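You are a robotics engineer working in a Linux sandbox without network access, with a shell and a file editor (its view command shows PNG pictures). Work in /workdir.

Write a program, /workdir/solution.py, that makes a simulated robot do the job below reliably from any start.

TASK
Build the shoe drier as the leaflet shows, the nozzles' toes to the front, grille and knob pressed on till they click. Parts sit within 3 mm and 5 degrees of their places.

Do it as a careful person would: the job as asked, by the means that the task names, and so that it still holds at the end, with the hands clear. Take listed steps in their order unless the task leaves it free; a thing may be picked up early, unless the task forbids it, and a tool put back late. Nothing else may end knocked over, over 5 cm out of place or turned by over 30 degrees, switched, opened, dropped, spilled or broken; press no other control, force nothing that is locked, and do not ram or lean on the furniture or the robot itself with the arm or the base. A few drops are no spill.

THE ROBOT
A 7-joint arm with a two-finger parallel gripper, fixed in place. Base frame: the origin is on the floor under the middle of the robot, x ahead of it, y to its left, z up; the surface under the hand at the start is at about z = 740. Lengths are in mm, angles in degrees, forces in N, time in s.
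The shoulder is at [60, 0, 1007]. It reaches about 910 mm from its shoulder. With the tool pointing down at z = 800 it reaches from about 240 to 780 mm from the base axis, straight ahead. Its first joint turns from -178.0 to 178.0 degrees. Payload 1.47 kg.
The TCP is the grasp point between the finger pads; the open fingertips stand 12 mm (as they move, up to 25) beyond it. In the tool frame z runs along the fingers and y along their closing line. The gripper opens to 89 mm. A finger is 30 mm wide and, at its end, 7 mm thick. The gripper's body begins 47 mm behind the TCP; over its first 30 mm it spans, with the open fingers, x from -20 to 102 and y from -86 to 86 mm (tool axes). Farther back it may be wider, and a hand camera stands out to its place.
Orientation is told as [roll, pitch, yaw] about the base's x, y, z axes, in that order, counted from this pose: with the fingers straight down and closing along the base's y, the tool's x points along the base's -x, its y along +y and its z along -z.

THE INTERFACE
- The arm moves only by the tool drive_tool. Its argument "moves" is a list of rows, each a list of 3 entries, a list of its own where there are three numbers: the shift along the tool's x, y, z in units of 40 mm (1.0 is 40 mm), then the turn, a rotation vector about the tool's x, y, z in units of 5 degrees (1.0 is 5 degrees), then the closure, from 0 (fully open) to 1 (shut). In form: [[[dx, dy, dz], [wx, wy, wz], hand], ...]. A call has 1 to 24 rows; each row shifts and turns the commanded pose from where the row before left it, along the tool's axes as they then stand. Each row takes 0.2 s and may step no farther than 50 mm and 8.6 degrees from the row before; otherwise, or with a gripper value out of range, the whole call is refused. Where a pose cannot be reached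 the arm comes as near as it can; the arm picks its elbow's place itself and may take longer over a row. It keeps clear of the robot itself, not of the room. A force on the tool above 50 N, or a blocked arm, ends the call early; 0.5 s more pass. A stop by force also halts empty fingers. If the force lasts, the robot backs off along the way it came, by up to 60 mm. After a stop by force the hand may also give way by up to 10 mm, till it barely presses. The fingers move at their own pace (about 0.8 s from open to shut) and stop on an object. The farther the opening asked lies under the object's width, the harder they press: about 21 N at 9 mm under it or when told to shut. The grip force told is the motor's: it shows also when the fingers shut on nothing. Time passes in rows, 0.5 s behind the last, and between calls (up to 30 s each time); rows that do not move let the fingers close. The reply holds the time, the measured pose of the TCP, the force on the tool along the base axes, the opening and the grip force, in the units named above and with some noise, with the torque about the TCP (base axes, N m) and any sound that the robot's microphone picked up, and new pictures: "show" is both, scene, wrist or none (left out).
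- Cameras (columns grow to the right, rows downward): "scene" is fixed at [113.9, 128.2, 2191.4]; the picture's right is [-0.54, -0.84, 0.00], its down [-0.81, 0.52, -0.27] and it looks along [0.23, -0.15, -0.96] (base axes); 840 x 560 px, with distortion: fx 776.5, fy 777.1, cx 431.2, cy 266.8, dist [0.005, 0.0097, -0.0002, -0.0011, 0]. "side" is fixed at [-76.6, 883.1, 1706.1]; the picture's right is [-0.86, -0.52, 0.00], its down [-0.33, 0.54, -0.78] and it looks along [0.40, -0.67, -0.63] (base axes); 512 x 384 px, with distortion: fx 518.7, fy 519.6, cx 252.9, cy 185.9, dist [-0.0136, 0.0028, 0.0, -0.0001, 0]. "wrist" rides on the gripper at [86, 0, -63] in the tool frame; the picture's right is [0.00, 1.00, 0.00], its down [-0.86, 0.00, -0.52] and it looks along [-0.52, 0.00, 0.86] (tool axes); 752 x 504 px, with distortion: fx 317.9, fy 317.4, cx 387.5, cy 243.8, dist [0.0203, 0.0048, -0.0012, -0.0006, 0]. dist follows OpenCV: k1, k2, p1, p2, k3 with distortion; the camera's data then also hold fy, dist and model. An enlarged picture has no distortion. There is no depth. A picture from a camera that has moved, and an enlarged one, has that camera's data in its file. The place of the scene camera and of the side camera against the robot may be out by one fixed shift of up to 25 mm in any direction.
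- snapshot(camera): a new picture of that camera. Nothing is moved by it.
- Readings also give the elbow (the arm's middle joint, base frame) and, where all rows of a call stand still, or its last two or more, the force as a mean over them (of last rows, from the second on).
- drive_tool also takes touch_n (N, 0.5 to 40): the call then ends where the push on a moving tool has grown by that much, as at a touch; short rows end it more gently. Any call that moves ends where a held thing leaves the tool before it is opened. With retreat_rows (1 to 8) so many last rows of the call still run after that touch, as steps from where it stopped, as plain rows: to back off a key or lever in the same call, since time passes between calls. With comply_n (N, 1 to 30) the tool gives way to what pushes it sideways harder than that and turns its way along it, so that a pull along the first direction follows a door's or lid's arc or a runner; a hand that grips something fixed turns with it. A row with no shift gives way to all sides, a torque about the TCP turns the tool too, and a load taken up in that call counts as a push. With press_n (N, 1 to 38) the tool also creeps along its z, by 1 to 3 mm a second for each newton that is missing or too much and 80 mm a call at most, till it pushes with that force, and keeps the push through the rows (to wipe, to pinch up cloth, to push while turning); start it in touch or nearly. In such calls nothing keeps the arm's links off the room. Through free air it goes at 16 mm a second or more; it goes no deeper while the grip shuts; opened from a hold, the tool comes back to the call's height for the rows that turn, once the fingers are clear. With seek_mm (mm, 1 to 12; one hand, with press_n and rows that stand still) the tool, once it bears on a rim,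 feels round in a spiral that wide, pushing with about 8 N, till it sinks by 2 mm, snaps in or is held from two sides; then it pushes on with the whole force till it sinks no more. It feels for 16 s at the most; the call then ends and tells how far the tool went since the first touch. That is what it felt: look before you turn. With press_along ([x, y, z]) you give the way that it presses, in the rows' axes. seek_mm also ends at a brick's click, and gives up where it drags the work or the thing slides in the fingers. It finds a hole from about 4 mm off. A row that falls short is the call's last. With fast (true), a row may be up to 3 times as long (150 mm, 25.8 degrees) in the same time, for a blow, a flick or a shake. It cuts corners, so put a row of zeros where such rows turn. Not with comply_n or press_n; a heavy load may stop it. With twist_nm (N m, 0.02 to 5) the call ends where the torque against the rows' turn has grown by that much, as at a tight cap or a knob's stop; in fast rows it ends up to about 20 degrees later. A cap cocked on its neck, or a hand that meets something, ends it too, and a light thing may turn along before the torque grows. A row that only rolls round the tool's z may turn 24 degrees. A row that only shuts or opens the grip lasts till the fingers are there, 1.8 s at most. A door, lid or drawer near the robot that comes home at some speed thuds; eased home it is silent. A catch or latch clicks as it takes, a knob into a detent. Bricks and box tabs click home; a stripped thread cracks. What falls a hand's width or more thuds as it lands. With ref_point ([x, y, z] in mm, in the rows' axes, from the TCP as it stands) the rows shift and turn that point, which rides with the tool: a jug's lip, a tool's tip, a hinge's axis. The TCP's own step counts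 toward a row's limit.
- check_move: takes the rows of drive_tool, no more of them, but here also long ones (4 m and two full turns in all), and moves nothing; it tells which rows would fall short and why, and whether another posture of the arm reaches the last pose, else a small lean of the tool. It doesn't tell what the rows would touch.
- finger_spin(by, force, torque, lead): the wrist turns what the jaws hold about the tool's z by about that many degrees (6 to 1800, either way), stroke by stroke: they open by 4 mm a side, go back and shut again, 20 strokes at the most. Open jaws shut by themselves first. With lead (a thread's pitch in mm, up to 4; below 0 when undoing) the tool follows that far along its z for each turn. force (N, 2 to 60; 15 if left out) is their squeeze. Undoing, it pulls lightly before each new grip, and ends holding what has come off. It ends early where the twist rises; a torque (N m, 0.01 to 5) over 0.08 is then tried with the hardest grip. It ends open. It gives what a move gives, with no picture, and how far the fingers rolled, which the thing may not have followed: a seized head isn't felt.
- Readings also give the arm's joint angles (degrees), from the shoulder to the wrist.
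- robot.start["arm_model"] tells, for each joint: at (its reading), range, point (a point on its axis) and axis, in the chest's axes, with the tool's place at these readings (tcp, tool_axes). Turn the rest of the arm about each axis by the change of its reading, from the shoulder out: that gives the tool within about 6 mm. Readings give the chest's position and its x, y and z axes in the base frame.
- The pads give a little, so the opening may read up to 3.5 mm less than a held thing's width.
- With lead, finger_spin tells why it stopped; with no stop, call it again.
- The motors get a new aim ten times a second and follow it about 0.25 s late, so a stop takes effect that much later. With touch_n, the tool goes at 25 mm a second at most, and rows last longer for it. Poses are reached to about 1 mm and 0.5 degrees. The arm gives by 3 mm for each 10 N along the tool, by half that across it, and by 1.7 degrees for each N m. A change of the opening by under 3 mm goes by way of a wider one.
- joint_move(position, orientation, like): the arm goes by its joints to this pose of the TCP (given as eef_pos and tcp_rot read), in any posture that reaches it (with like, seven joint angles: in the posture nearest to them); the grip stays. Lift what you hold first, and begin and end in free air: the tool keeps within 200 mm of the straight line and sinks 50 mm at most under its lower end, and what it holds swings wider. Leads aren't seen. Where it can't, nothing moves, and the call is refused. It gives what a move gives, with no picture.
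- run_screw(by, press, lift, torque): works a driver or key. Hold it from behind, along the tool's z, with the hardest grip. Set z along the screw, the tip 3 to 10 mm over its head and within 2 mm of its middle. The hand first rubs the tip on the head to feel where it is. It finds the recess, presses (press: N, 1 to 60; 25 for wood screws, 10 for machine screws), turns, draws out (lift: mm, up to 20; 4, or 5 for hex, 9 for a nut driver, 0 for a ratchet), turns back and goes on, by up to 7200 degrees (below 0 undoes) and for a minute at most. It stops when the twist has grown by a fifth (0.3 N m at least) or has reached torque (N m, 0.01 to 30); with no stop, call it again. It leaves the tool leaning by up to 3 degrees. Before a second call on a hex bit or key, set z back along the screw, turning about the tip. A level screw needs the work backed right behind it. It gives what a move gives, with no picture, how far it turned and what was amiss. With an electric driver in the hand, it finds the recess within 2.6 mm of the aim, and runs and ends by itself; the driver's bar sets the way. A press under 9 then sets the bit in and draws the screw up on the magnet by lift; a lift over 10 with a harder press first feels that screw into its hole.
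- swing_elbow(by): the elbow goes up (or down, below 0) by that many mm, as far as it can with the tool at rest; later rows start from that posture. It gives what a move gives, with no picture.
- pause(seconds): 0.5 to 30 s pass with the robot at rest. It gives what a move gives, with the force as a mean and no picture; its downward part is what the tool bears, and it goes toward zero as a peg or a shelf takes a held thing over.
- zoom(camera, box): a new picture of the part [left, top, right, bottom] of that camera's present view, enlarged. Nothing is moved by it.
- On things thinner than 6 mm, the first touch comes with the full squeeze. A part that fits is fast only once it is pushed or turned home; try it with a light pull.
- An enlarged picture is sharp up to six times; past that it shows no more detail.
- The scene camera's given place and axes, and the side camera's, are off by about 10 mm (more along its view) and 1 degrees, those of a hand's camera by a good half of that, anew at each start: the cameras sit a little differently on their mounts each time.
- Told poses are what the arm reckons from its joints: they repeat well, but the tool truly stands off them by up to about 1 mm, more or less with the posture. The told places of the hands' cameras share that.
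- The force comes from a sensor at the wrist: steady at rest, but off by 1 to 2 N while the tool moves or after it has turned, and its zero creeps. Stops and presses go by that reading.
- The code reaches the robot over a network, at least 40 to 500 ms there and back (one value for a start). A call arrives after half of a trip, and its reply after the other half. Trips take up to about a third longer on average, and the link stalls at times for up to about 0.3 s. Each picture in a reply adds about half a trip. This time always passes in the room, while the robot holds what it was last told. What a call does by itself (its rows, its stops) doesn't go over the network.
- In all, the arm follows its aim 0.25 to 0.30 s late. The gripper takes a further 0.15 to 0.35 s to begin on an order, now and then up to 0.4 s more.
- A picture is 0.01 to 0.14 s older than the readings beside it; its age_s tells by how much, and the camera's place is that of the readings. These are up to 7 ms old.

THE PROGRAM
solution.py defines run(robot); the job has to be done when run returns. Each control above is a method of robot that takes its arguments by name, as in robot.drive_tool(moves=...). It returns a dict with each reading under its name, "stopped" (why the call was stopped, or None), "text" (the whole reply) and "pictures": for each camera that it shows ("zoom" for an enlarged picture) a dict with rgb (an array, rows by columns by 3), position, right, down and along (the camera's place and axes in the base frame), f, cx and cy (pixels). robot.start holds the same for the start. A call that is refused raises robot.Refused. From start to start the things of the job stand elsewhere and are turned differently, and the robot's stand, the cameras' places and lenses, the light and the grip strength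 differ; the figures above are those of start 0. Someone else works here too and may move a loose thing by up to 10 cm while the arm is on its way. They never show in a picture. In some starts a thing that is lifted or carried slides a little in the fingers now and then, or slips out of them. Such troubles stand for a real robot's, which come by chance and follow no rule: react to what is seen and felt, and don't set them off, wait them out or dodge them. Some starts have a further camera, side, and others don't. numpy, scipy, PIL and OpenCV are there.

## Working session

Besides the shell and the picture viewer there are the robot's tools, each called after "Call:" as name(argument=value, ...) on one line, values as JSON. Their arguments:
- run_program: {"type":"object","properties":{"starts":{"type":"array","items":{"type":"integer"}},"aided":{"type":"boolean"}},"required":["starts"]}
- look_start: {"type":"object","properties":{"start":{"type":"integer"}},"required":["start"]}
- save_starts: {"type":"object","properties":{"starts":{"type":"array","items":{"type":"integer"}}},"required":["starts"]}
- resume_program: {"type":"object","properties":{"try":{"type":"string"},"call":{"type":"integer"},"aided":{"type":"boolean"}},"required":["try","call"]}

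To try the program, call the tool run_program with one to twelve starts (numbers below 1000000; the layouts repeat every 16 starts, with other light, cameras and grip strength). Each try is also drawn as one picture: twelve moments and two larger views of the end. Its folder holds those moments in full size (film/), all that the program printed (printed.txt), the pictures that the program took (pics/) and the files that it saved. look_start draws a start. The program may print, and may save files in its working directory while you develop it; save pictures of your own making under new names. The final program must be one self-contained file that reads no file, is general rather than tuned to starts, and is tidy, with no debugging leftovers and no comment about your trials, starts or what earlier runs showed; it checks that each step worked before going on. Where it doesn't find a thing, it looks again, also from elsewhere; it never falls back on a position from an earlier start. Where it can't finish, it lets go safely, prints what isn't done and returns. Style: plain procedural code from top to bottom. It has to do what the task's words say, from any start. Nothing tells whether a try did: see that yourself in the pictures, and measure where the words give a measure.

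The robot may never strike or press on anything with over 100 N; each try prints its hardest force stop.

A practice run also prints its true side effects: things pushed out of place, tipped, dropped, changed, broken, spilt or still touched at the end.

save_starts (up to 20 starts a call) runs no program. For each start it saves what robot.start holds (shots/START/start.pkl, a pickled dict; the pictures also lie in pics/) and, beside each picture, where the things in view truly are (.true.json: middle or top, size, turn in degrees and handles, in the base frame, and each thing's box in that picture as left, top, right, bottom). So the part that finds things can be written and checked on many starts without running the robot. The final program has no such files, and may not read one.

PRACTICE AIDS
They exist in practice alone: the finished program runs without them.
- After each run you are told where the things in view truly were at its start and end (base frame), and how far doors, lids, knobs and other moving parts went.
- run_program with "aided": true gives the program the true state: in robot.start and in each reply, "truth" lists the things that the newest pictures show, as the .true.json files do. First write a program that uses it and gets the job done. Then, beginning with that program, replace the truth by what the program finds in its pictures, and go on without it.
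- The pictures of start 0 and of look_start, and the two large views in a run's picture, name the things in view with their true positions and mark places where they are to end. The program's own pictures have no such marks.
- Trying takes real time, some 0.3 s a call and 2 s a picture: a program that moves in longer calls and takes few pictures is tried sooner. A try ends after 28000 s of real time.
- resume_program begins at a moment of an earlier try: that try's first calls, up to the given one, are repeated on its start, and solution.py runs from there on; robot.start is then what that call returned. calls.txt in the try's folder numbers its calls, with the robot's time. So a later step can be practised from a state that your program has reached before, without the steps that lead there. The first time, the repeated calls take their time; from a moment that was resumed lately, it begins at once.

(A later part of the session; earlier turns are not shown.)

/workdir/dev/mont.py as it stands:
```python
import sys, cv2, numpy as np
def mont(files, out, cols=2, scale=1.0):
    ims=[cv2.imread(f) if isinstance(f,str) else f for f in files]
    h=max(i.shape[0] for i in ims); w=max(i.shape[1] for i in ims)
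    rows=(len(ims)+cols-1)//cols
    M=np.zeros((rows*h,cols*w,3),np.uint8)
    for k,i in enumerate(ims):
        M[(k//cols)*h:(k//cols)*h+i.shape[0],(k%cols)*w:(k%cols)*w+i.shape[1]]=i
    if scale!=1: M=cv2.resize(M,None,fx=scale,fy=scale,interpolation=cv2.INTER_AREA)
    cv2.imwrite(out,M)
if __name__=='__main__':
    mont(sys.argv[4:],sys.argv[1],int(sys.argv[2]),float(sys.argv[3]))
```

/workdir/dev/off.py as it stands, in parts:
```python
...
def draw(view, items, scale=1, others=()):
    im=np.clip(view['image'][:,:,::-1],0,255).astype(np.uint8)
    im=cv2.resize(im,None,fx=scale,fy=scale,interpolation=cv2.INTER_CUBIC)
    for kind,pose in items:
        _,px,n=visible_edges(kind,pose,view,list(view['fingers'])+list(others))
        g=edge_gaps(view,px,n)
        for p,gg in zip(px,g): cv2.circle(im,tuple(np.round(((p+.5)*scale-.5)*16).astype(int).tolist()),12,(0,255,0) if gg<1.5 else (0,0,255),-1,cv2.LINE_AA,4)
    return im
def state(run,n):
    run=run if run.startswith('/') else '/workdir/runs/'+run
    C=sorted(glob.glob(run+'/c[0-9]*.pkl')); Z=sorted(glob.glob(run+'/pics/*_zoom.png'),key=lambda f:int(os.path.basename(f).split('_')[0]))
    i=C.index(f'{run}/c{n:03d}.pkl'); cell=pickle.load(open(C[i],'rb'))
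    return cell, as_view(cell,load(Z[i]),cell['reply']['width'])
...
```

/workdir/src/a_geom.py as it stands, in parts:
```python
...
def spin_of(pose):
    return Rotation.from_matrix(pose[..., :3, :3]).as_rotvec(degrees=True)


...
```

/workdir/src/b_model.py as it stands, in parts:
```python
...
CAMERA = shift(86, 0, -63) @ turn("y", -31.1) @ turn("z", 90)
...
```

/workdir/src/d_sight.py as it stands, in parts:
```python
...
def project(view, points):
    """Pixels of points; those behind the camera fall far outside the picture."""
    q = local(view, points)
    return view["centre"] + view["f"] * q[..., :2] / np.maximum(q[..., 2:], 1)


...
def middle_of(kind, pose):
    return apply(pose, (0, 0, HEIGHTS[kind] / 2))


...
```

```bash
cd /workdir && cat src/f_plan.py
```

```text
# ---------------------------------------------------------------- choosing grasps

MARGIN = 12     # the fingers open this much wider than the part
LIFT = 60       # length of the straight way to and from a grasp
CELL, EXTENT = 2, np.array([[-420, -760], [520, 760]])

# How high over a part's foot the fingers' lowest corner may be, the better one first.
FINGER_HEIGHTS = {"filter": (7.5, 4), "grille": (6, 10), "cartridge": (19, 26), "knob": (3.5, 6),
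                  "collar": (3, 5.5), "air tube": (55, 40), "riser": (36, 22), "nozzle": (26, 20)}


def pinch(width, pitch, beyond):
    """A tool pose with the origin between the pads, whose corners go no more than `beyond` past it along x."""
    short = max(12 * np.sin(np.radians(abs(pitch))) + 15.5 * np.cos(np.radians(pitch)) - beyond, 0)
    return (POINTING_DOWN @ shift(-np.sign(pitch) * short, 0, 0) @ turn("y", pitch)
            @ shift(0, 0, 12 - fingertip(width)))


def grasps_of(kind):
    """Tool poses in a part's frame. Those of one family hold the part alike."""
    period, sizes, rows = PERIODS.get(kind, 15), np.ptp(skin(SHAPES[kind], 1), axis=0).round(), []
    yaws = range(0, 360, 90 if kind in PERIODS else period)
    pitches = [0] + [side * pitch for pitch in (12, 24, 35, 45, 55, 70, 90) for side in (-1, 1)]
    for yaw, pitch, rank, over in itertools.product(yaws, pitches, (0, 1), (False, True)):
        width = sizes[0] if yaw % 180 else sizes[1]
        height = (FINGER_HEIGHTS[kind][rank] + 12 * np.cos(np.radians(pitch))
                  + 15.5 * np.sin(np.radians(abs(pitch))))
        frame = shift(0, 0, HEIGHTS[kind] - height if over else height)
        # With a steep pitch the fingers stay short of a long part's far side, on which it may be lying.
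        beyond = min(10, width / 2 - 3) if abs(pitch) > 30 and sizes[2] > 40 else 30
        if kind == "nozzle":
            # It is held across its head or, when it lies on its side, from heel to toe.
            frame, width, beyond = (HEAD, 2 * HEAD_HALF[0], 15) if yaw % 180 else (shift(5, 0, 0) @ frame, width, 30)
        rows.append((frame @ turn("zx", (yaw, 180 * over)) @ pinch(width, pitch, beyond), width,
                     (yaw % period, pitch, rank, over and kind not in TWO_ENDED),
                     rank + (width > sizes[:2].min()) + abs(pitch) / 45))
    poses, widths, families, flaws = map(np.array, zip(*rows))
    return {"poses": poses, "widths": widths, "flaws": flaws,
            "families": np.unique(families, axis=0, return_inverse=True)[1].ravel()}


GRASPS = {kind: grasps_of(kind) for kind in KIT}


def squared(kind, pose):
    """The pose of a round part, turned about its axis till its y is level."""
    if kind in PERIODS:
        return pose
    return pose @ turn("z", heading(pose[2, :3] + 0.03 * pose[0, :3]))


def backed(tools, length):
    """Tool poses drawn back upward, along the pads."""
    tools = np.array(tools)
    tools[..., :3, 3] += length * unit(UP - tools[..., 2:3, 1] * tools[..., :3, 1])
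    return tools


def skyline(cell, but):
    """Maps of the height of all that is on the bench, widened by 4, 6, 10 and 16 mm."""
    floor = grid(*[range(low, high, CELL) for low, high in EXTENT.T], [-20])[:, :, 0]
    heights = np.full(floor.shape[:2], -10, np.float32)
    for body in placed(inv(cell["bench"]), obstacles(cell, but)):
        middle, extent = body["pose"][:2, 3] - EXTENT[0], np.abs(body["pose"][:2, :3]) @ body["half"]
        window = tuple(slice(max(int(low / CELL), 0), max(int(high / CELL) + 2, 0))
                       for low, high in zip(middle - extent, middle + extent))
        first, last = crossing(body, floor[window], floor[window] + 1000 * UP)
        heights[window] = np.maximum(heights[window], np.where(last > first, 1000 * last - 20, -10))
    return [cv2.dilate(heights, cv2.getStructuringElement(cv2.MORPH_ELLIPSE, (size, size)))
            for size in (5, 7, 11, 17)]


def efforts(cell, maps, tools, widths):
    """What each tool pose costs in lean, twist and closeness to things; infinite where it won't do."""
    lean = np.degrees(np.arccos(np.clip(-tools[:, 2, 2], -1, 1)))
    cost = np.full(len(tools), np.inf)
    for width in set(widths):
        index = np.flatnonzero((widths == width) & (lean < 60) & (np.abs(tools[:, 2, 1]) < 0.4))
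        if not len(index):
            continue
        joints, free = postures(cell, tools[index])
        free &= postures(cell, backed(tools[index], LIFT))[1]
        free &= distance(obstacles(cell), arm_balls(cell, joints), 70).min(1) > 60
        shut, wide = finger_solids(width), finger_solids(min(width + MARGIN, FULL_WIDTH))
        tips, rest = skin(shut[::5] + wide[::5], 5), skin(wide[1:5] + wide[6:] + body_solids(), 9)
        closeness = np.zeros(len(index))
        for points, clearance, least in ((tips, 1.2, 0), (rest, 5, 1)):
            points = np.hstack([swept(inv(cell["bench"]) @ backed(tools[index], back), points)
                                for back in (0, LIFT / 2)])
            i, j = np.moveaxis(np.clip((points[..., :2] - EXTENT[0]) / CELL + 0.5, 0,
                                       np.array(maps[0].shape) - 1).astype(int), -1, 0)
            hits = [(points[..., 2] - clearance < heights[i, j]).any(1) for heights in maps[least:]]
            free &= ~hits[0]
            closeness += np.sum(hits, 0)
        strain = (joints[:, 6] / 110) ** 2 + (joints[:, 4] / 60) ** 2 + (lean[index] / 35) ** 2
        cost[index] = np.where(free, strain + 0.7 * closeness, np.inf)
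    return cost


def grasp_efforts(cell, maps, kind, pose):
    grasps = GRASPS[kind]
    return efforts(cell, maps, squared(kind, pose) @ grasps["poses"], grasps["widths"]) + grasps["flaws"] / 2


def transfer(kind, here, there):
    """For each grasp, the cost of taking a part with it at one pose and leaving it at another."""
    families = GRASPS[kind]["families"]
    least = np.full(families.max() + 1, np.inf)
    np.minimum.at(least, families, there)
    return here + least[families]


def free_spots(cell, part):
    """A few roomy places on the mat, within easy reach."""
    points = apply(cell["bench"], grid(range(-180, 71, 10), range(-360, 361, 10), [10]).reshape(-1, 3))
    room = distance([body for body in obstacles(cell, [part]) if body["pose"][2, 3] > cell["bench"][2, 3]], points, 110)
    merit, spots = np.where(room > 45, room - 0.15 * np.abs(norm(points[:, :2], axis=1) - 560), -np.inf), []
    while len(spots) < 3 and np.isfinite(merit.max()):
        spots.append(points[merit.argmax()] - 10 * UP)
        merit[norm(points - spots[-1], axis=1) < 120] = -np.inf
    return spots


def way_stations(cell, part, upright):
    """Poses in which the part can be set down for a while."""
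    kind, others = part["kind"], obstacles(cell, [part])
    poses = [shift(*spot) @ turn("z", heading(spot)) @ pose
             for spot in free_spots(cell, part) for pose in attitudes(kind, upright, 45)]
    return [pose for pose in poses if distance(others, apply(pose, SKINS[kind]) + 12 * UP, 15).min() > 10]


def plan(cell, part, goal, stops, but=()):
    """The cost, the first grasp and the first resting pose of the best way to the goal, by so many stops at most."""
    kind, maps = part["kind"], skyline(cell, [part, *but])
    here = grasp_efforts(cell, maps, kind, part["pose"]) + part.get("failed", 0)
    poses = [goal]
    if stops and np.isfinite(here.min()):
        poses += way_stations(cell, part, True) + (way_stations(cell, part, False) if stops > 1 else [])
    there = [grasp_efforts(cell, maps, kind, pose) for pose in poses]
    to_go = [0] + [np.inf] * (len(poses) - 1)
    for _ in range(stops):
        onward = np.min([cost + rest for cost, rest in zip(there, to_go)], axis=0)
        to_go = [0] + [transfer(kind, cost, onward).min() + 3 for cost in there[1:]]
    costs = np.array([transfer(kind, here, cost) + rest for cost, rest in zip(there, to_go)])
    station, grasp = np.unravel_index(costs.argmin(), costs.shape)
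    return {"cost": costs.min(), "part": part, "grasp": grasp, "station": poses[station] if station else None}


def best_plan(cell, parts, goal):
    """The best way to bring one of the parts to the goal; if none is free, a way to clear a neighbour off it."""
    for stops in (0, 1, 2):
        plans = [way for way in (plan(cell, part, goal, stops) for part in parts) if np.isfinite(way["cost"])]
        if plans:
            # A tube that lies needs the arm low, so it goes before the drier has grown.
            return min(plans, key=lambda way: (way["part"]["kind"] != "air tube" or way["part"]["pose"][2, 2] > 0.5,
                                               way["cost"]))
    for count, part in itertools.product((1, 2, 3, 5), parts):
        neighbours = sorted((other for other in cell["parts"] if other is not part and other["place"] is None),
                            key=lambda other: norm(other["pose"][:3, 3] - part["pose"][:3, 3]))[:count]
        if neighbours and np.isfinite(plan(cell, part, goal, 2, neighbours)["cost"]):
            for upright in (True, False):
                for pose in way_stations(cell, neighbours[-1], upright):
                    if norm(pose[:3, 3] - part["pose"][:3, 3]) > 200:
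                        way = plan(cell, neighbours[-1], pose, 0)
                        if np.isfinite(way["cost"]):
                            return dict(way, station=pose)
    return None
```

```bash
cd /workdir && cat src/g_act.py dev/tail.py dev/off.py dev/rep.py
```

```text
# ---------------------------------------------------------------- keeping track of the parts

def forget(cell, part):
    cell["parts"] = [other for other in cell["parts"] if other is not part]


def review(cell, views):
    """Forget the loose parts that the views should show and don't. True if all are still there."""
    count = len(cell["parts"])
    for part in cell["parts"]:
        kind, pose, others = part["kind"], part["pose"], obstacles(cell, [part])
        near = best_views(views, middle_of(kind, pose), others, 3)
        if part["place"] is None and edge_match(kind, pose, near, others)[1] > 45:
            trace("review", kind, likeness(kind, pose, near, others))
            if likeness(kind, pose, near, others) < 0.45 and fitted(kind, pose, near, others, 1.5)[0] < 0.42:
                trace("GONE", kind, pose[:3, 3])
                forget(cell, part)
    return len(cell["parts"]) == count


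def survey(cell):
    """Look over the whole bench and bring the list of parts up to date."""
    set_width(cell, FULL_WIDTH)
    views = bench_views(cell)
    find_leaflet(cell, views)
    cell["parts"] = [part for part in cell["parts"] if part["place"] is not None]
    find_parts(cell, views)
    trace("SURVEY", len(views), {kind: missing(cell, kind) for kind in KIT if missing(cell, kind)})


def unspun(kind, pose, like):
    """The pose of a round part, turned about its axis to be nearest to another."""
    return pose if kind in PERIODS else moved_to(swing(like[:3, 2], pose[:3, 2]) @ like, pose[:3, 3])


# ---------------------------------------------------------------- taking and leaving parts

def let_go(cell, width):
    set_width(cell, width + MARGIN)
    cell["held"] = None
    drive(cell, [backed(cell["tool"], LIFT)], step=15)


def holding(cell, width):
    return -5 < cell["reply"]["width"] - width < 3


def pick(cell, part, grasp, width):
    """Look at the part from close by, take it and lift it. True if it is in the hand."""
    kind, pose = part["kind"], squared(part["kind"], part["pose"])
    cell["width"] = min(width + MARGIN, FULL_WIDTH)
    if not travel(cell, backed(pose @ grasp, LIFT)):
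        return False
    view = take_view(cell, middle_of(kind, pose), 75)
    score, seen = fitted(kind, pose, [view], obstacles(cell, [part]), 2)
    trace("hover", kind, score, seen[:3, 3] - pose[:3, 3], angle_between(seen[:3, 2], pose[:3, 2]), shot(view, [(kind, seen)]))
    if score < 0.45:
        forget(cell, part)
        return False
    part["pose"] = unspun(kind, seen, pose)
    goal = part["pose"] @ grasp
    if norm(goal[:3, 3] - (pose @ grasp)[:3, 3]) > 6:
        return False
    drive(cell, [backed(goal, LIFT - 15)], step=15)
    if not drive(cell, [goal], step=5, touch_n=6):
        drive(cell, [backed(goal, LIFT)], step=15)
        return False
    set_width(cell, width - 12)
    stand(cell, 2)
    miss = inv(cell["tool"]) @ goal
    trace("closed", cell["reply"]["width"], width, miss[:3, 3], spin_of(miss))
    cell["held"] = part
    cell["grip"] = shift(miss[0, 3], 0, miss[2, 3]) @ turn("y", spin_of(miss)[1]) @ inv(grasp)
    if holding(cell, width) and drive(cell, [backed(cell["tool"], LIFT)], step=12) and holding(cell, width):
        return True
    let_go(cell, width)
    return False


def see_grip(cell, view):
    """Measure how the part sits between the pads. False if it doesn't show there."""
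    kind, tool, others = cell["held"]["kind"], cell["tool"], obstacles(cell)
    pose, fits = tool @ cell["grip"], []
    for slide in (1.5, 6, 12):
        spread = slide, 0.4, slide, 0.5, 2 * slide, 0.5
        fit = refine(kind, search(kind, pose, [view], spread, tool, others), [view], spread, tool, others)
        fits.append((likeness(kind, fit, [view], others) - 0.008 * slide, fit))
    score, fit = max(fits, key=lambda pair: pair[0])
    trace("grip", kind, [f[0] for f in fits], (inv(tool) @ fit)[:3, 3] - cell["grip"][:3, 3], spin_of(inv(tool) @ fit @ inv(cell["grip"])), shot(view, [(kind, fit)]))
    cell["grip"] = inv(tool) @ fit
    return score > 0.4


def see_seat(cell, view, place):
    """Where the seat is, as seen in the same picture as the part that is to go there."""
    held = placed(cell["tool"] @ cell["grip"], SHAPES[cell["held"]["kind"]])
    seat, goal = SEATS[place], cell["base"] @ SEATS[place]["pose"]
    if seat["kind"] in ("riser", "nozzle"):
        mouth = goal[:3, 3] + seat["depth"] * UP
        under = min((part for part in cell["parts"] if part["place"] is not None),
                    key=lambda part: norm(apply(part["pose"], HEIGHTS[part["kind"]] * UP) - mouth))
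        kind, pose, others = under["kind"], under["pose"], obstacles(cell, [under]) + held
        spread = 1.5, 1.5, 0.3, 0.1, 0.1, 0
    else:
        kind, pose, spread = "base", cell["base"], (1.5, 1.5, 0.7, 0.15, 0.15, 0.4)
        others = held + [body for part in cell["parts"] if part is not cell["held"]
                         for body in placed(part["pose"], SHAPES[part["kind"]])]
    seen = refine(kind, search(kind, pose, [view], spread, others=others), [view], spread, others=others)
    share, count = edge_match(kind, seen, [view], others)
    trace("seat", kind, share, count, (seen @ inv(pose) @ goal - goal)[:3, 3], spin_of(seen @ inv(pose)), shot(view, [(kind, seen)], others))
    return seen @ inv(pose) @ goal if share > 0.5 and count > 20 else None


def best_tool(cell, goal, width):
    """The easiest tool pose that has the held part at the goal, or None."""
    kind = cell["held"]["kind"]
    ends = [np.eye(4)] + [shift(0, 0, HEIGHTS[kind]) @ turn("x", 180)] * (kind in TWO_ENDED)
    tools = np.array([squared(kind, goal) @ end @ turn("z", yaw) @ inv(cell["grip"])
                      for end in ends for yaw in range(0, 360, PERIODS.get(kind, 15))])
    maps = skyline(cell, [])
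    for allowance in (1, 4, 8):
        cost = efforts(cell, maps, shift(0, 0, allowance) @ tools, np.full(len(tools), width))
        if np.isfinite(cost.min()):
            return tools[cost.argmin()]
    return None


def lower(cell, tool, depth):
    """Go down to the tool pose till the part bears. Gives how far above it the tool stopped."""
    if drive(cell, [shift(0, 0, depth + 3) @ tool], step=5, touch_n=8):
        drive(cell, [shift(0, 0, -2.5) @ tool], step=1.6, touch_n=6)
    trace("lowered", (cell["tool"] - tool)[:3, 3], cell["reply"]["force"])
    return cell["tool"][2, 3] - tool[2, 3]


def press(cell, force, rows, **options):
    down = (-cell["tool"][2, :3]).tolist()
    return stand(cell, rows, press_n=force, press_along=down, **options)


def put(cell, goal, width, place):
    """Leave the held part at the goal: a seat, or a free spot if place is None. True if it stays there."""
    part, depth = cell["held"], 0 if place is None else SEATS[place]["depth"]
    kind = part["kind"]
    if not see_grip(cell, take_view(cell)):
        return False
    tool = best_tool(cell, goal, width)
    if tool is None or not travel(cell, shift(0, 0, depth + 35) @ tool) or not holding(cell, width):
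        return False
    turned, view = inv(goal) @ tool @ cell["grip"], take_view(cell)
    if not see_grip(cell, view):
        return False
    goal = goal if place is None else see_seat(cell, view, place)
    if goal is None:
        return False
    tool, cell["clicked"] = goal @ turned @ inv(cell["grip"]), False
    if lower(cell, tool, depth) > 4 and place is not None:
        press(cell, 12, 8, seek_mm=3)
        trace("sought", (cell["tool"] - tool)[:3, 3])
    if kind in CLICKING and place is not None and not cell["clicked"]:
        press(cell, 30, 10)
        trace("pressed", (cell["tool"] - tool)[:3, 3])
    part["pose"] = goal
    let_go(cell, width)
    view = take_view(cell, middle_of(kind, goal), 75)
    score, seen = fitted(kind, goal, [view], obstacles(cell, [part]), 2)
    trace("left", kind, score, seen[:3, 3] - goal[:3, 3], angle_between(seen[:3, 2], goal[:3, 2]), shot(view, [(kind, seen)]))
    part["place"] = place
    return True


def run(robot):
    cell = new_cell(robot)
    if not (find_base(cell) and calibrate(cell)):
        return
    survey(cell)
    for _ in range(26):
        filled = [part["place"] for part in cell["parts"]]
        place = next((i for i in range(len(SEATS)) if i not in filled), None)
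        if place is None:
            break
        goal = cell["base"] @ SEATS[place]["pose"]
        way = best_plan(cell, [part for part in cell["parts"] if part["kind"] == SEATS[place]["kind"] and part["place"] is None], goal)
        if way is None:
            trace("NO PLAN", place)
            break
        part = way["part"]
        grasp, width = (GRASPS[part["kind"]][key][way["grasp"]] for key in ("poses", "widths"))
        trace("PLAN", place, part["kind"], part["pose"][:3, 3], way["cost"], angle_between(grasp[:3, 2], -UP), way["station"] is not None)
        set_width(cell, FULL_WIDTH)
        middle = middle_of(part["kind"], part["pose"])
        if not review(cell, look(cell, middle, middle + 320 * UP)):
            survey(cell)
            continue
        if not pick(cell, part, grasp, width):
            trace("PICK FAILED")
            survey(cell)
            continue
        if not (put(cell, goal, width, place) if way["station"] is None else put(cell, way["station"], width, None)):
            trace("PUT FAILED")
            break


# ---- development aids
import pickle as _pickle, time as _time
np.set_printoptions(precision=2, suppress=True, linewidth=200)
_S = {"n": 0, "calls": 0, "t": 0}
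def _fmt(a):
    if isinstance(a, (float, np.floating)): return f"{a:.2f}"
    if isinstance(a, (list, tuple)): return "[" + " ".join(_fmt(x) for x in a) + "]"
    return str(a)
def trace(*a):
    s = f"{_S['calls']:3d} {_S['t']:6.1f} " + " ".join(_fmt(x) for x in a)
    open("log.txt", "a").write(s + "\n")
def shot(view, items, others=()):
    im = np.clip(view['image'][:, :, ::-1], 0, 255).astype(np.uint8).copy()
    for kind, pose in items:
        _, px, n = visible_edges(kind, pose, view, list(view['fingers']) + list(others))
        for p, g in zip(px, edge_gaps(view, px, n)):
            cv2.circle(im, tuple(np.round(p * 16).astype(int).tolist()), 16, (0, 255, 0) if g < 1.6 else (0, 0, 255), -1, cv2.LINE_AA, 4)
    _S["n"] += 1
    name = f"s{_S['n']:03d}.jpg"; cv2.imwrite(name, im)
    return name
class _Spy:
    def __init__(self, robot): self._r = robot; self.start = robot.start; self.Refused = robot.Refused
    def __getattr__(self, name):
        f = getattr(self._r, name)
        def call(**k):
            r = f(**k); _S["calls"] += 1; _S["t"] = r.get("time", _S["t"])
            o = {a: b for a, b in k.items() if a != "moves"}
            open("replies.txt", "a").write(f"--- {_S['calls']} {name} rows={len(k.get('moves', []))} {o}\n{r['text']}\n")
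            if r.get("stopped") and "as much as was asked" not in r["stopped"]: trace("STOPPED", r["stopped"])
            extra = [l for l in r["text"].splitlines() if "sound" in l.lower() or "heard" in l.lower()]
            if extra: trace("SOUND", extra)
            if name == "zoom" and "cell" in _S:
                _pickle.dump({a: b for a, b in _S["cell"].items() if a != "robot"}, open(f"c{_S['calls']:03d}.pkl", "wb"))
            return r
        return call
_run, _new_cell = run, new_cell
def new_cell(robot):
    _S["cell"] = _new_cell(robot); return _S["cell"]
def run(robot):
    _run(_Spy(robot)); trace("END cpu", _time.process_time())
from util import *
import time, os
for f in sorted(glob.glob('/workdir/src/[a-x]_*.py')): exec(compile(open(f).read(),f,'exec'))
SURVEYS={int(d.split('start')[1])%16:d for d in sorted(glob.glob('/workdir/runs/00[67]_start*'))}
def survey_data(s):
    d=SURVEYS[s]; cell=pickle.load(open(d+'/cell.pkl','rb'))
    views=[as_view(cell,load(f),89) for f in sorted(glob.glob(d+'/pics/*_zoom.png'))[-10:]]
    return cell,views
NAMES={'drip collar':'collar','air tube':'air tube','riser tube':'riser','nozzle':'nozzle','charcoal cartridge':'cartridge'}
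def draw(view, items, scale=1, others=()):
    im=np.clip(view['image'][:,:,::-1],0,255).astype(np.uint8)
    im=cv2.resize(im,None,fx=scale,fy=scale,interpolation=cv2.INTER_CUBIC)
    for kind,pose in items:
        _,px,n=visible_edges(kind,pose,view,list(view['fingers'])+list(others))
        g=edge_gaps(view,px,n)
        for p,gg in zip(px,g): cv2.circle(im,tuple(np.round(((p+.5)*scale-.5)*16).astype(int).tolist()),12,(0,255,0) if gg<1.5 else (0,0,255),-1,cv2.LINE_AA,4)
    return im
def state(run,n):
    run=run if run.startswith('/') else '/workdir/runs/'+run
    C=sorted(glob.glob(run+'/c[0-9]*.pkl')); Z=sorted(glob.glob(run+'/pics/*_zoom.png'),key=lambda f:int(os.path.basename(f).split('_')[0]))
    i=C.index(f'{run}/c{n:03d}.pkl'); cell=pickle.load(open(C[i],'rb'))
    return cell, as_view(cell,load(Z[i]),cell['reply']['width'])
def logged(run,word):
    return [(int(l.split()[0]),l) for l in open('/workdir/runs/'+run+'/log.txt') if word in l]
import sys,re
t=open(sys.argv[1]+'/replies.txt').read().split('--- ')[1:]
for b in t:
    n=int(b.split()[0])
    if int(sys.argv[2])<=n<=int(sys.argv[3]):
        print(re.sub(r"(\.\d\d)\d+",r"\1",' | '.join(l for l in b.splitlines() if not l.startswith(('chest','elbow')+(() if len(sys.argv)>4 else ('joint',))))))
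```

```bash
cd /workdir && cat runs/008_start24/log.txt | grep -v " fit " | grep -v review | cut -c1-170; ls runs/008_start24 | head -20; cat dev/util.py dev/t12.py
```

```text
 35   54.7 SURVEY 10 {}
 35   54.7 PLAN 0 filter [540.66 267.5  749.85] 1.21 12.00 False
 40   87.6 hover filter 0.98 [-0.74  0.45 -0.  ] 0.00 s001.jpg
 44   94.0 closed 39.90 40.00 [-0.85  0.74  0.36] [ 0.1  -0.    0.01]
 46   96.1 grip filter [0.88 0.84 0.70] [-1.81 -1.16  1.48] [-0.01 -0.89 -0.33] s002.jpg
 48   99.5 grip filter [0.85 0.90 0.85] [ 1.05  0.35 -0.07] [-0.16  2.58  0.15] s003.jpg
 48   99.5 seat base 1.00 120 [-0.67  0.15  0.05] [-0.13 -0.05  0.13] s004.jpg
 50  104.4 lowered [ 0.49 -0.71 -0.51] [0.00 -2.50 3.00]
 53  107.5 left filter 0.99 [0.09 0.43 0.  ] 0.00 s005.jpg
 53  107.5 PLAN 1 grille [386.68 129.53 749.85] 4.08 0.00 False
 58  115.7 hover grille 0.96 [-0.44  0.74  0.  ] 0.00 s006.jpg
 62  122.3 closed 54.80 54.00 [-0.33 -0.16 -0.42] [0.1  0.2  0.14]
 64  124.4 grip grille [0.96 0.93 0.86] [-0.11 -1.13  0.28] [-0.29 -0.42 -0.18] s007.jpg
 67  132.1 grip grille [0.88 0.85 0.80] [0.07 1.09 0.01] [0.24 0.37 0.02] s008.jpg
 67  132.1 seat base 1.00 92 [ 0.1  -0.13 -0.21] [-0.18  0.1   0.06] s009.jpg
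 69  138.5 SOUND [heard: snap]
 69  138.5 lowered [0.31 0.13 0.02] [0.20 -0.40 0.50]
 70  141.2 pressed [ 0.51  0.43 -8.58]
 73  144.7 left grille 0.99 [0.41 0.31 0.  ] 0.00 s010.jpg
 73  144.7 PLAN 2 cartridge [ 338.05 -235.45  749.85] 0.10 0.00 False
 78  154.4 hover cartridge 0.88 [-0.01  0.26 -2.02] 1.51 s011.jpg
 82  160.8 closed 21.40 22.00 [0.09 0.17 0.83] [-0.25 -0.09 -0.  ]
 84  162.9 grip cartridge [0.81 0.80 0.78] [-3.95  0.67  1.54] [-0.14 -0.8   0.6 ] s012.jpg
 86  167.5 grip cartridge [0.77 0.75 0.67] [-0.46 -0.83 -0.29] [-0.25 -0.27 -0.45] s013.jpg
 86  167.5 seat base 1.00 188 [-0.22  0.54  0.35] [-0.12 -0.16  0.03] s014.jpg
 88  172.4 lowered [ 0.66  0.2  10.38] [0.00 -0.30 0.40]
 89  180.6 STOPPED stopped in row 8: it sank and bears again, or is held from two sides; the commanded pose is now the measured one
 89  180.6 sought [-3.84 -0.7  -3.52]
 92  183.7 left cartridge 0.85 [ 1.23  1.04 -0.  ] 0.00 s015.jpg
 92  183.7 PLAN 3 cartridge [ 429.15 -118.33  749.85] 0.33 0.00 False
 97  193.6 hover cartridge 0.90 [-0.71  0.99 -0.  ] 0.00 s016.jpg
101  200.4 closed 21.40 22.00 [-0.28  0.06  0.19] [-0.  -0.4  0. ]
103  202.5 grip cartridge [0.79 0.75 0.68] [-3.12 -0.45  3.08] [-0.34  0.76 -0.16] s017.jpg
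105  205.9 grip cartridge [0.81 0.79 0.71] [-0.63  0.21  0.4 ] [ 0.13 -0.    0.41] s018.jpg
105  205.9 seat base 1.00 181 [-0.04  0.35  0.17] [-0.15 -0.12  0.06] s019.jpg
107  210.8 lowered [ 1.31  0.81 10.47] [-0.40 0.00 0.30]
108  218.2 STOPPED stopped in row 8: it sank and bears again, or is held from two sides; the commanded pose is now the measured one
108  218.2 sought [-3.79  1.21 -3.63]
111  221.3 left cartridge 0.84 [ 1.33  0.81 -0.  ] 0.00 s020.jpg
111  221.3 PLAN 4 knob [386.68  49.26 749.85] 1.28 0.00 False
116  230.9 hover knob 0.99 [ 0.28  1.21 -0.  ] 0.00 s021.jpg
120  237.8 closed 30.00 29.00 [ 0.56 -0.07 -0.47] [ 0.3 -0.1  0.1]
122  239.8 grip knob [0.88 0.83 0.78] [-0.75 -0.57  0.43] [-0.44 -2.11  0.13] s022.jpg
124  244.4 grip knob [0.84 0.77 0.76] [ 0.42 -0.88  0.12] [0.79 0.51 0.38] s023.jpg
124  244.4 seat base 1.00 75 [-0.98  0.41  0.55] [0.11 0.04 0.05] s024.jpg
126  250.1 SOUND [heard: snap]
126  250.1 lowered [ 0.07  0.06 -0.89] [-0.80 -0.10 0.80]
127  252.8 pressed [ 0.27  0.36 -3.49]
128  255.3 SOUND [heard: pop]
130  256.9 left knob 0.96 [ 0.7  -0.08  0.  ] 0.01 s025.jpg
130  256.9 PLAN 5 collar [369.73 380.34 749.85] 1.41 0.00 False
135  267.1 hover collar 1.00 [-0.79  1.    0.  ] 0.00 s026.jpg
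139  273.8 closed 54.10 54.00 [-0.11  0.92  0.08] [ 0.2  0.1 -0.2]
141  275.8 grip collar [0.94 0.89 0.86] [-0.64 -1.04 -0.37] [ 0.72 -0.51 -0.24] s027.jpg
143  279.4 grip collar [0.95 0.92 0.86] [ 0.37 -0.28  0.32] [ 0.06 -0.13  0.02] s028.jpg
143  279.4 seat base 0.97 67 [-0.36  0.46  0.28] [-0.12  0.02  0.15] s029.jpg
145  286.2 lowered [ 0.17 -0.24 -0.35] [-1.00 -0.30 3.50]
148  289.5 left collar 0.92 [ 0.7  -0.33 -0.  ] 0.00 s030.jpg
148  289.5 PLAN 6 collar [396.53 493.5  739.85] 1.50 0.00 False
153  299.5 hover collar 1.00 [-0.62  0.81  0.  ] 0.00 s031.jpg
157  305.7 closed 52.10 54.00 [0.01 0.01 0.08] [ 0.1  0.3 -0.1]
159  307.8 grip collar [0.91 0.88 0.82] [-0.08 -1.11  0.27] [ 0.52 -0.39 -0.05] s032.jpg
161  312.9 grip collar [0.88 0.83 0.79] [-0.92  0.43  0.14] [-0.35 -0.11 -0.06] s033.jpg
161  312.9 seat base 1.00 84 [-0.19  0.75 -0.42] [ 0.02 -0.11 -0.04] s034.jpg
163  320.1 lowered [0.4  0.02 0.3 ] [-0.80 -0.20 3.70]
166  323.0 left collar 1.00 [ 0.66 -0.42  0.  ] 0.00 s035.jpg
166  323.0 PLAN 7 collar [498.57 498.67 739.85] 1.68 0.00 False
171  333.9 hover collar 0.97 [-0.79  0.73 -0.  ] 0.00 s036.jpg
175  340.3 closed 54.10 54.00 [0.09 0.27 0.98] [-0.1 -0.2 -0.2]
177  342.1 grip collar [0.91 0.86 0.80] [-0.59 -1.09  0.2 ] [ 0.12 -0.36 -1.02] s037.jpg
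179  345.9 grip collar [0.89 0.84 0.79] [ 0.16 -0.07 -0.02] [-0.6  -0.23  0.21] s038.jpg
179  345.9 seat base 0.91 74 [-0.31  0.66  0.55] [-0.17  0.04 -0.02] s039.jpg
181  353.2 lowered [-0.88 -0.28 -0.52] [0.00 -0.40 0.40]
184  356.4 left collar 0.92 [-0.42 -0.34 -0.  ] 0.00 s040.jpg
184  356.4 PLAN 8 collar [611.54 491.63 739.85] 2.49 12.00 False
189  365.4 hover collar 0.97 [-0.69  0.58  0.  ] 0.00 s041.jpg
193  372.0 closed 54.10 54.00 [ 0.62  0.85 -0.13] [-0.26 -0.1  -0.2 ]
195  374.1 grip collar [0.98 0.93 0.89] [-0.41 -1.14  0.43] [ 0.06 -0.59 -0.96] s042.jpg
198  381.1 grip collar [0.95 0.91 0.88] [-0.14  1.07  0.01] [ 0.28  0.29 -0.83] s043.jpg
198  381.1 seat base 0.97 71 [0.3  0.92 0.32] [ 0.02  0.12 -0.21] s044.jpg
200  388.5 lowered [ 0.58 -0.4  -0.56] [-1.10 -0.20 4.40]
203  391.8 left collar 0.91 [ 0.84 -0.87 -0.  ] 0.01 s045.jpg
203  391.8 PLAN 9 air tube [469.68 413.65 749.85] 0.00 0.00 False
208  404.5 hover air tube 0.93 [-0.36  1.03 -0.  ] 0.00 s046.jpg
212  411.4 closed 34.60 36.00 [ 0.21 -0.33 -0.6 ] [-0.3 -0.2  0.2]
214  413.2 grip air tube [0.80 0.76 0.72] [-0.29  0.31  0.23] [-0.95  0.03 -0.16] s047.jpg
216  416.5 grip air tube [0.86 0.82 0.78] [-0.1  -0.12 -0.27] [-0.01  0.07 -0.11] s048.jpg
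216  416.5 seat base 0.97 114 [0.75 0.53 1.62] [ 0.13 -0.38 -0.05] s049.jpg
218  422.7 lowered [-0.66 -0.38 -1.47] [-0.60 -0.10 2.50]
221  425.6 left air tube 0.94 [ 1.01 -0.35 -0.  ] 0.04 s050.jpg
221  425.6 PLAN 10 air tube [651.74 374.93 749.85] 0.02 0.00 False
226  434.1 hover air tube 0.93 [-0.67  0.64 -0.  ] 0.00 s051.jpg
230  440.8 closed 35.60 36.00 [0.24 0.57 0.29] [-0.4  0.3 -0. ]
232  442.7 grip air tube [0.86 0.83 0.77] [-0.56 -0.62 -0.46] [-0.09 -0.03  0.13] s052.jpg
234  447.1 grip air tube [0.87 0.83 0.79] [0.26 0.23 0.24] [0.08 0.07 0.06] s053.jpg
234  447.1 seat base 0.99 96 [-0.51  0.3  -0.58] [ 0.07  0.   -0.06] s054.jpg
236  453.2 lowered [-0.49  0.17  0.3 ] [-0.80 0.00 3.60]
239  456.2 left air tube 0.99 [-0.45  0.29  0.  ] 0.00 s055.jpg
239  456.2 PLAN 11 air tube [656.6  304.81 749.85] 0.03 0.00 False
244  465.6 hover air tube 0.96 [-0.39  1.15 -0.  ] 0.00 s056.jpg
248  472.0 closed 35.60 36.00 [-0.09 -0.31 -0.51] [0.3 0.2 0.1]
250  474.0 grip air tube [0.87 0.83 0.78] [-0.34 -0.4   0.11] [-0.5  -0.    0.35] s057.jpg
252  477.6 grip air tube [0.89 0.86 0.82] [ 0.51 -0.03 -0.47] [-0.03  0.08  0.16] s058.jpg
252  477.6 seat base 0.96 123 [0.07 0.82 0.57] [-0.03 -0.07  0.09] s059.jpg
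254  484.0 lowered [ 0.95  0.45 -0.5 ] [-1.60 -0.50 4.00]
257  487.6 left air tube 0.94 [ 1.07  0.11 -0.  ] 0.00 s060.jpg
257  487.6 PLAN 12 air tube [633.71 250.82 749.85] 0.01 0.00 False
262  495.2 hover air tube 0.91 [-0.43  0.81  0.  ] 0.00 s061.jpg
266  501.5 closed 35.60 36.00 [0.17 0.06 0.09] [ 0.1  0.2 -0.1]
268  503.3 grip air tube [0.91 0.88 0.83] [ 0.02  0.12 -0.11] [-0.88  0.   -0.1 ] s062.jpg
270  507.8 grip air tube [0.82 0.78 0.75] [ 0.24  0.06 -0.52] [ 0.24  0.03 -0.07] s063.jpg
270  507.8 seat base 0.98 95 [-0.02  0.52  0.07] [-0.07  0.12  0.05] s064.jpg
272  514.2 lowered [ 0.23 -0.25 -0.04] [-0.90 0.10 3.50]
275  517.6 left air tube 0.98 [ 0.1  -0.11 -0.  ] 0.02 s065.jpg
275  517.6 PLAN 13 riser [ 624.19 -272.24  749.85] 0.00 0.00 False
280  526.1 hover riser 0.96 [ 0.01  0.79 -0.  ] 0.00 s066.jpg
284  532.8 closed 35.60 36.00 [-0.32  0.24  0.99] [-0.1 -0.  -0.2]
286  534.8 grip riser [0.88 0.84 0.79] [-2.35  0.25  1.14] [-0.59 -0.77  0.37] s067.jpg
288  539.3 grip riser [0.94 0.91 0.85] [ 0.34 -0.05 -0.78] [-0.29  0.06  0.33] s068.jpg
288  539.3 seat air tube 0.87 148 [ 0.36 -0.6  -0.07] [-0.17 -0.01 -0.  ] s069.jpg
290  545.1 lowered [-0.29  0.38 -0.31] [-1.00 0.20 2.40]
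293  548.2 left riser 0.98 [ 0.94  0.66 -0.  ] 0.00 s070.jpg
293  548.2 PLAN 14 riser [ 516.26 -341.48  749.85] 0.12 0.00 False
298  558.6 hover riser 0.98 [-0.04  0.99  0.  ] 0.00 s071.jpg
302  565.5 closed 35.30 36.00 [0.46 0.62 0.29] [ 0.2  0.2 -0.3]
304  567.4 grip riser [0.80 0.77 0.72] [-1.28  0.32  0.66] [-0.24 -0.64  0.27] s072.jpg
306  571.4 grip riser [0.90 0.84 0.76] [-0.19 -0.2  -0.73] [-0.48 -0.07 -0.58] s073.jpg
306  571.4 seat air tube 0.93 123 [-0.45 -0.08 -0.26] [-0.08 -0.08  0.  ] s074.jpg
308  577.4 lowered [ 0.5  -0.2  -0.07] [-0.50 0.20 2.90]
311  580.9 left riser 1.00 [ 1.49  0.09 -0.  ] 0.00 s075.jpg
311  580.9 PLAN 15 nozzle [ 526.24 -175.71  749.85] 0.07 0.00 False
316  589.0 hover nozzle 0.93 [ 0.78  1.22 -0.  ] 0.00 s076.jpg
320  595.4 closed 36.30 38.00 [ 0.32 -0.36  0.17] [-0.2  -0.3  -0.27]
322  597.5 grip nozzle [0.89 0.84 0.81] [-3.5  -0.16  1.3 ] [ 0.33 -2.39  0.42] s077.jpg
324  602.0 grip nozzle [0.86 0.84 0.77] [-0.23 -0.31  0.35] [-0.1  -0.11 -0.01] s078.jpg
324  602.0 seat air tube 0.86 144 [ 0.54 -0.25 -0.19] [-0.09  0.    0.  ] s079.jpg
326  606.8 lowered [ 0.48 -0.16 11.34] [-0.10 0.10 0.50]
327  609.7 STOPPED stopped in row 8: it sank and bears again, or is held from two sides; the commanded pose is now the measured one
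327  609.7 sought [-0.72  0.34  2.14]
330  612.8 left nozzle 0.82 [0.04 0.67 3.85] 11.82 s080.jpg
330  612.8 PLAN 16 nozzle [ 411.4  -175.94  749.85] 0.06 0.00 False
335  621.9 hover nozzle 0.91 [0.22 1.21 0.  ] 0.00 s081.jpg
339  628.6 closed 36.30 38.00 [-0.38  0.48  1.27] [ 0.2  -0.3  -0.31]
341  630.5 grip nozzle [0.92 0.87 0.83] [-3.51 -0.82  1.61] [ 0.08 -2.51 -0.28] s082.jpg
343  633.3 grip nozzle [0.84 0.81 0.76] [ 0.45  0.52 -0.71] [-0.57 -0.15 -0.27] s083.jpg
343  633.3 seat air tube 0.85 143 [-0.47 -0.35 -0.14] [-0.09 -0.01 -0.  ] s084.jpg
345  639.2 lowered [-0.09  0.41 -0.94] [-1.80 -0.40 3.70]
348  642.7 left nozzle 0.96 [ 1.36  0.54 -0.  ] 0.00 s085.jpg
348  642.7 PLAN 17 nozzle [ 526.48 -285.41  749.85] 0.11 0.00 False
353  650.8 hover nozzle 0.98 [ 0.41  0.85 -0.  ] 0.00 s086.jpg
357  657.3 closed 36.30 38.00 [-0.61  0.13 -0.13] [-0.3   0.2   0.06]
359  659.4 grip nozzle [0.84 0.80 0.72] [-3.52 -0.27  1.67] [-0.17 -2.64 -0.07] s087.jpg
361  664.5 grip nozzle [0.86 0.83 0.78] [ 0.58  0.32 -0.27] [-0.19  0.22  0.13] s088.jpg
361  664.5 seat riser 0.89 93 [ 0.86  0.56 -0.23] [-0.19  0.04  0.  ] s089.jpg
363  670.3 lowered [-0.42  0.21 -1.66] [-0.50 -0.10 1.90]
366  673.5 left nozzle 0.95 [ 1.31  0.01 -0.  ] 0.00 s090.jpg
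366  673.5 PLAN 18 nozzle [ 411.45 -285.76  749.85] 0.13 0.00 False
371  683.0 hover nozzle 0.98 [ 0.74  1.29 -0.  ] 0.00 s091.jpg
375  689.8 closed 36.30 38.00 [ 0.28 -0.29  0.67] [ 0.1  -0.3  -0.39]
377  691.7 grip nozzle [0.88 0.85 0.81] [-3.54 -0.71  0.87] [ 0.03 -3.06 -0.22] s092.jpg
379  695.3 grip nozzle [0.88 0.82 0.77] [ 0.18 -0.38  0.22] [ 0.08  0.48 -0.14] s093.jpg
379  695.3 seat riser 0.93 96 [1.56 0.1  0.27] [ 0.06 -0.04 -0.  ] s094.jpg
381  701.3 lowered [-0.22  0.31  0.97] [-1.10 0.10 5.30]
384  705.1 left nozzle 0.81 [-1.57  0.35  2.68] 12.11 s095.jpg
384  705.1 END cpu 71.71
c002.pkl
c004.pkl
c006.pkl
c008.pkl
c010.pkl
c012.pkl
c014.pkl
c017.pkl
c019.pkl
c021.pkl
c023.pkl
c025.pkl
c027.pkl
c029.pkl
c031.pkl
c033.pkl
c035.pkl
c038.pkl
c040.pkl
c046.pkl
import json, glob, pickle, cv2, numpy as np, sys
from scipy.spatial.transform import Rotation as Rot
sys.path.insert(0,'/workdir/dev')
from mont import mont
np.set_printoptions(precision=2, suppress=True, linewidth=160)
def load(png):
    d=json.load(open(png[:-4]+'.json'))
    d={k:(np.array(v,float) if isinstance(v,list) else v) for k,v in d.items()}
    d['rgb']=cv2.imread(png)[:,:,::-1].copy(); d['file']=png
    return d
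def proj0(d,P):
    R=np.array([d['right'],d['down'],d['along']])
    q=(P-d['position'])@R.T
    x,y=q[...,0]/q[...,2],q[...,1]/q[...,2]
    if 'dist' in d:
        k1,k2,p1,p2,k3=d['dist']; r=x*x+y*y; g=1+k1*r+k2*r*r
        x,y=x*g+2*p1*x*y+p2*(r+2*x*x),y*g+p1*(r+2*y*y)+2*p2*x*y
    return np.stack([d['cx']+d['f']*x,d['cy']+d.get('fy',d['f'])*y],-1)
# mat middle per layout (dev only), from the nozzle holders
OFF={0:(565,-385),1:(465,-235),2:(615,-235),3:(515,-285),4:(636,92),5:(465,-385),6:(515,-285),7:(615,-285),8:(515,-285),9:(515,-335),10:(515,-335),11:(515,-285),12:(515,-285),13:(515,-285),14:(515,-385),15:(565,-285)}
def frame(s):
    s%=16; a=np.radians(45 if s==4 else 0); R=np.array([[np.cos(a),-np.sin(a),0],[np.sin(a),np.cos(a),0],[0,0,1]])
    T=np.eye(4); T[:3,:3]=R; T[:3,3]=np.array([*OFF[s],0])+R@[-15,335,0]; return T
def truth(s):
    th={}
    for f in glob.glob(f'/workdir/shots/{s%16}/pics/*.true.json'):
        for t in json.load(open(f))['things']: th[(t['name'],tuple(t['centre']))]=t
    return list(th.values())
from off import *
for run in ('008_start24','008_start25'):
    run='/workdir/runs/'+run
    C=sorted(glob.glob(run+'/c[0-9]*.pkl')); Z=sorted(glob.glob(run+'/pics/*_zoom.json'))
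    A=[];B=[];W=[]
    for c,z in zip(C,Z):
        T=pickle.load(open(c,'rb'))['tool']; p=json.load(open(z))
        M=shift(*p['position']); M[:3,:3]=Rotation.from_matrix(np.transpose([p['right'],p['down'],p['along']])).as_matrix()
        H=M@inv(CAMERA); A.append(np.hstack([np.eye(3),T[:3,:3]])); B.append(H[:3,3]-T[:3,3]); W.append(spin_of(H@inv(T)))
    A=np.vstack(A)
    for Y in (B,W):
        y=np.ravel(Y); x=np.linalg.lstsq(A,y,rcond=None)[0]; r=(y-A@x).reshape(-1,3); print(x,r.std(0),abs(r).max(0))
```

View /workdir/start0/pics/000_scene.png

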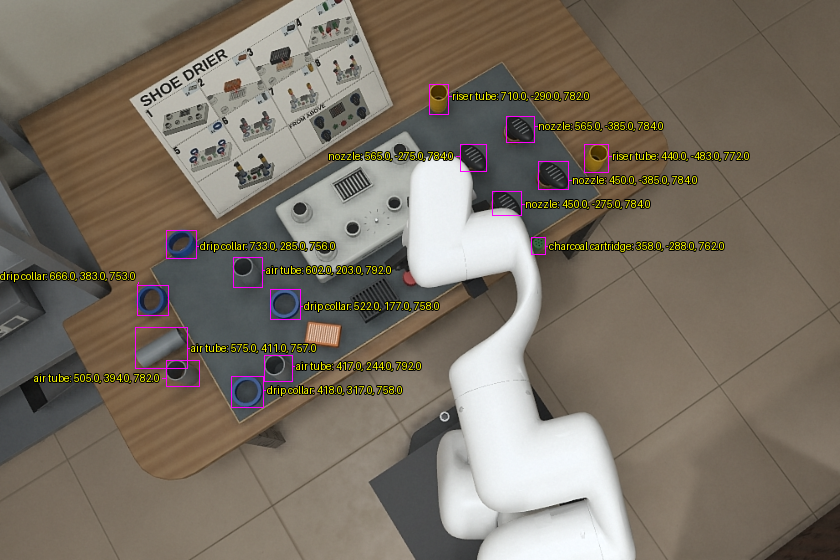

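```bash
cd /workdir/dev && cat mont.py && OMP_NUM_THREADS=1 python t12.py; cd ../runs/008_start24 && python -c "
import sys; sys.path.insert(0,'/workdir/dev')
import cv2, numpy as np
ims=[cv2.imread(f) for f in ('s012.jpg','s013.jpg','s077.jpg','s078.jpg')]
print(ims[0].shape)
cv2.imwrite('/workdir/dev/o1.png', np.vstack([np.hstack(ims[:2]),np.hstack(ims[2:])]))
"
```

```text
import sys, cv2, numpy as np
def mont(files, out, cols=2, scale=1.0):
    ims=[cv2.imread(f) if isinstance(f,str) else f for f in files]
    h=max(i.shape[0] for i in ims); w=max(i.shape[1] for i in ims)
    rows=(len(ims)+cols-1)//cols
    M=np.zeros((rows*h,cols*w,3),np.uint8)
    for k,i in enumerate(ims):
        M[(k//cols)*h:(k//cols)*h+i.shape[0],(k%cols)*w:(k%cols)*w+i.shape[1]]=i
    if scale!=1: M=cv2.resize(M,None,fx=scale,fy=scale,interpolation=cv2.INTER_AREA)
    cv2.imwrite(out,M)
if __name__=='__main__':
    mont(sys.argv[4:],sys.argv[1],int(sys.argv[2]),float(sys.argv[3]))
[-0.61  0.02  0.08  0.18  0.03 -0.26] [0.19 0.19 0.21] [0.69 0.55 0.54]
[-0.09 -0.03  0.05 -0.   -0.03  0.01] [0.03 0.03 0.03] [0.07 0.08 0.08]
[ 0.73 -0.09  0.27  0.15 -0.08 -0.06] [0.26 0.24 0.25] [0.9  0.61 0.83]
[-0.04 -0.05 -0.1  -0.01 -0.03 -0.  ] [0.03 0.04 0.04] [0.11 0.11 0.13]
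(503, 752, 3)
```

View /workdir/dev/o1.png

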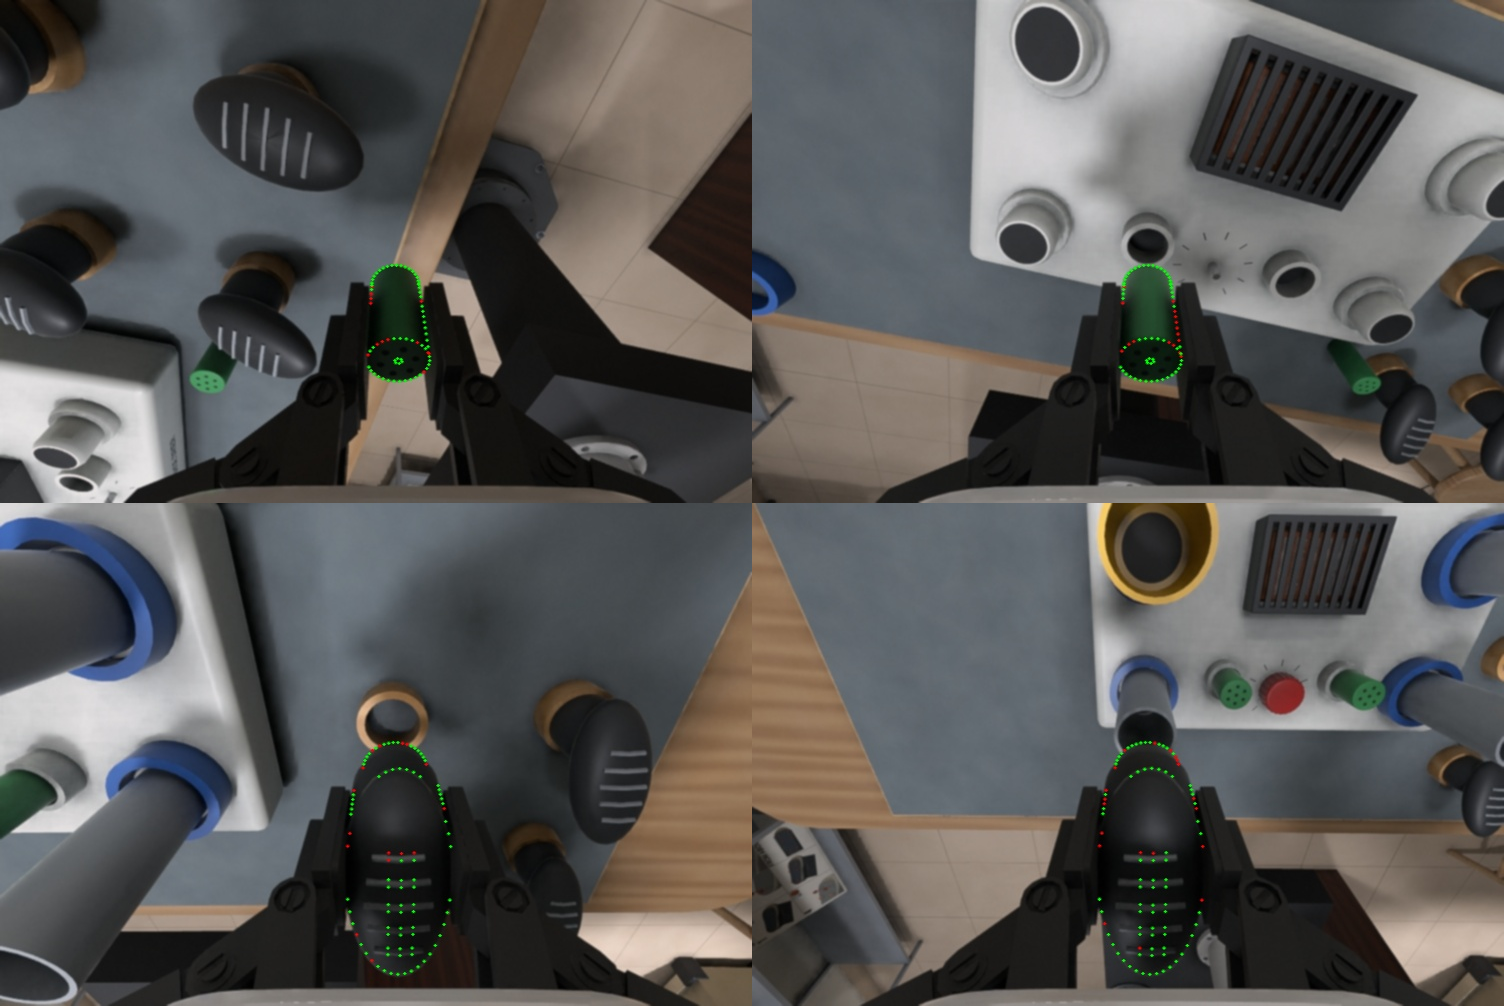

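```bash
cd /workdir/dev && cat > t13.py <<'E'
from off import *
ims=[]
for run,n in (('008_start24',84),('008_start24',322),('008_start24',286),('008_start24',122)):
    cell,view=state(run,n)
    kind=cell['held']['kind']; hand=view['told']@inv(CAMERA)
    pose=hand@cell['grip']
    im=draw(dict(view,image=255*(view['image']/255)**0.6),[(kind,pose)],3)
    c=project(view,middle_of(kind,pose))*3
    y0=int(min(max(c[1]-400,0),1509-800)); ims.append(im[y0:y0+800,int(c[0]-220):int(c[0]+220)])
    print(kind,cell['grip'][:3,3],cell['mount'][:3,3],spin_of(cell['mount']))
mont(ims,'o1.png',4)
E
OMP_NUM_THREADS=1 python t13.py
```

```text
cartridge [ 0.02  0.   45.09] [ -5.03   1.43 -10.93] [ 0.34  0.09 -0.06]
nozzle [ 5.05  0.   50.58] [ -5.03   1.43 -10.93] [ 0.34  0.09 -0.06]
riser [-0.32  0.   61.55] [ -5.03   1.43 -10.93] [ 0.34  0.09 -0.06]
knob [ 0.51  0.   28.05] [ -5.03   1.43 -10.93] [ 0.34  0.09 -0.06]
```

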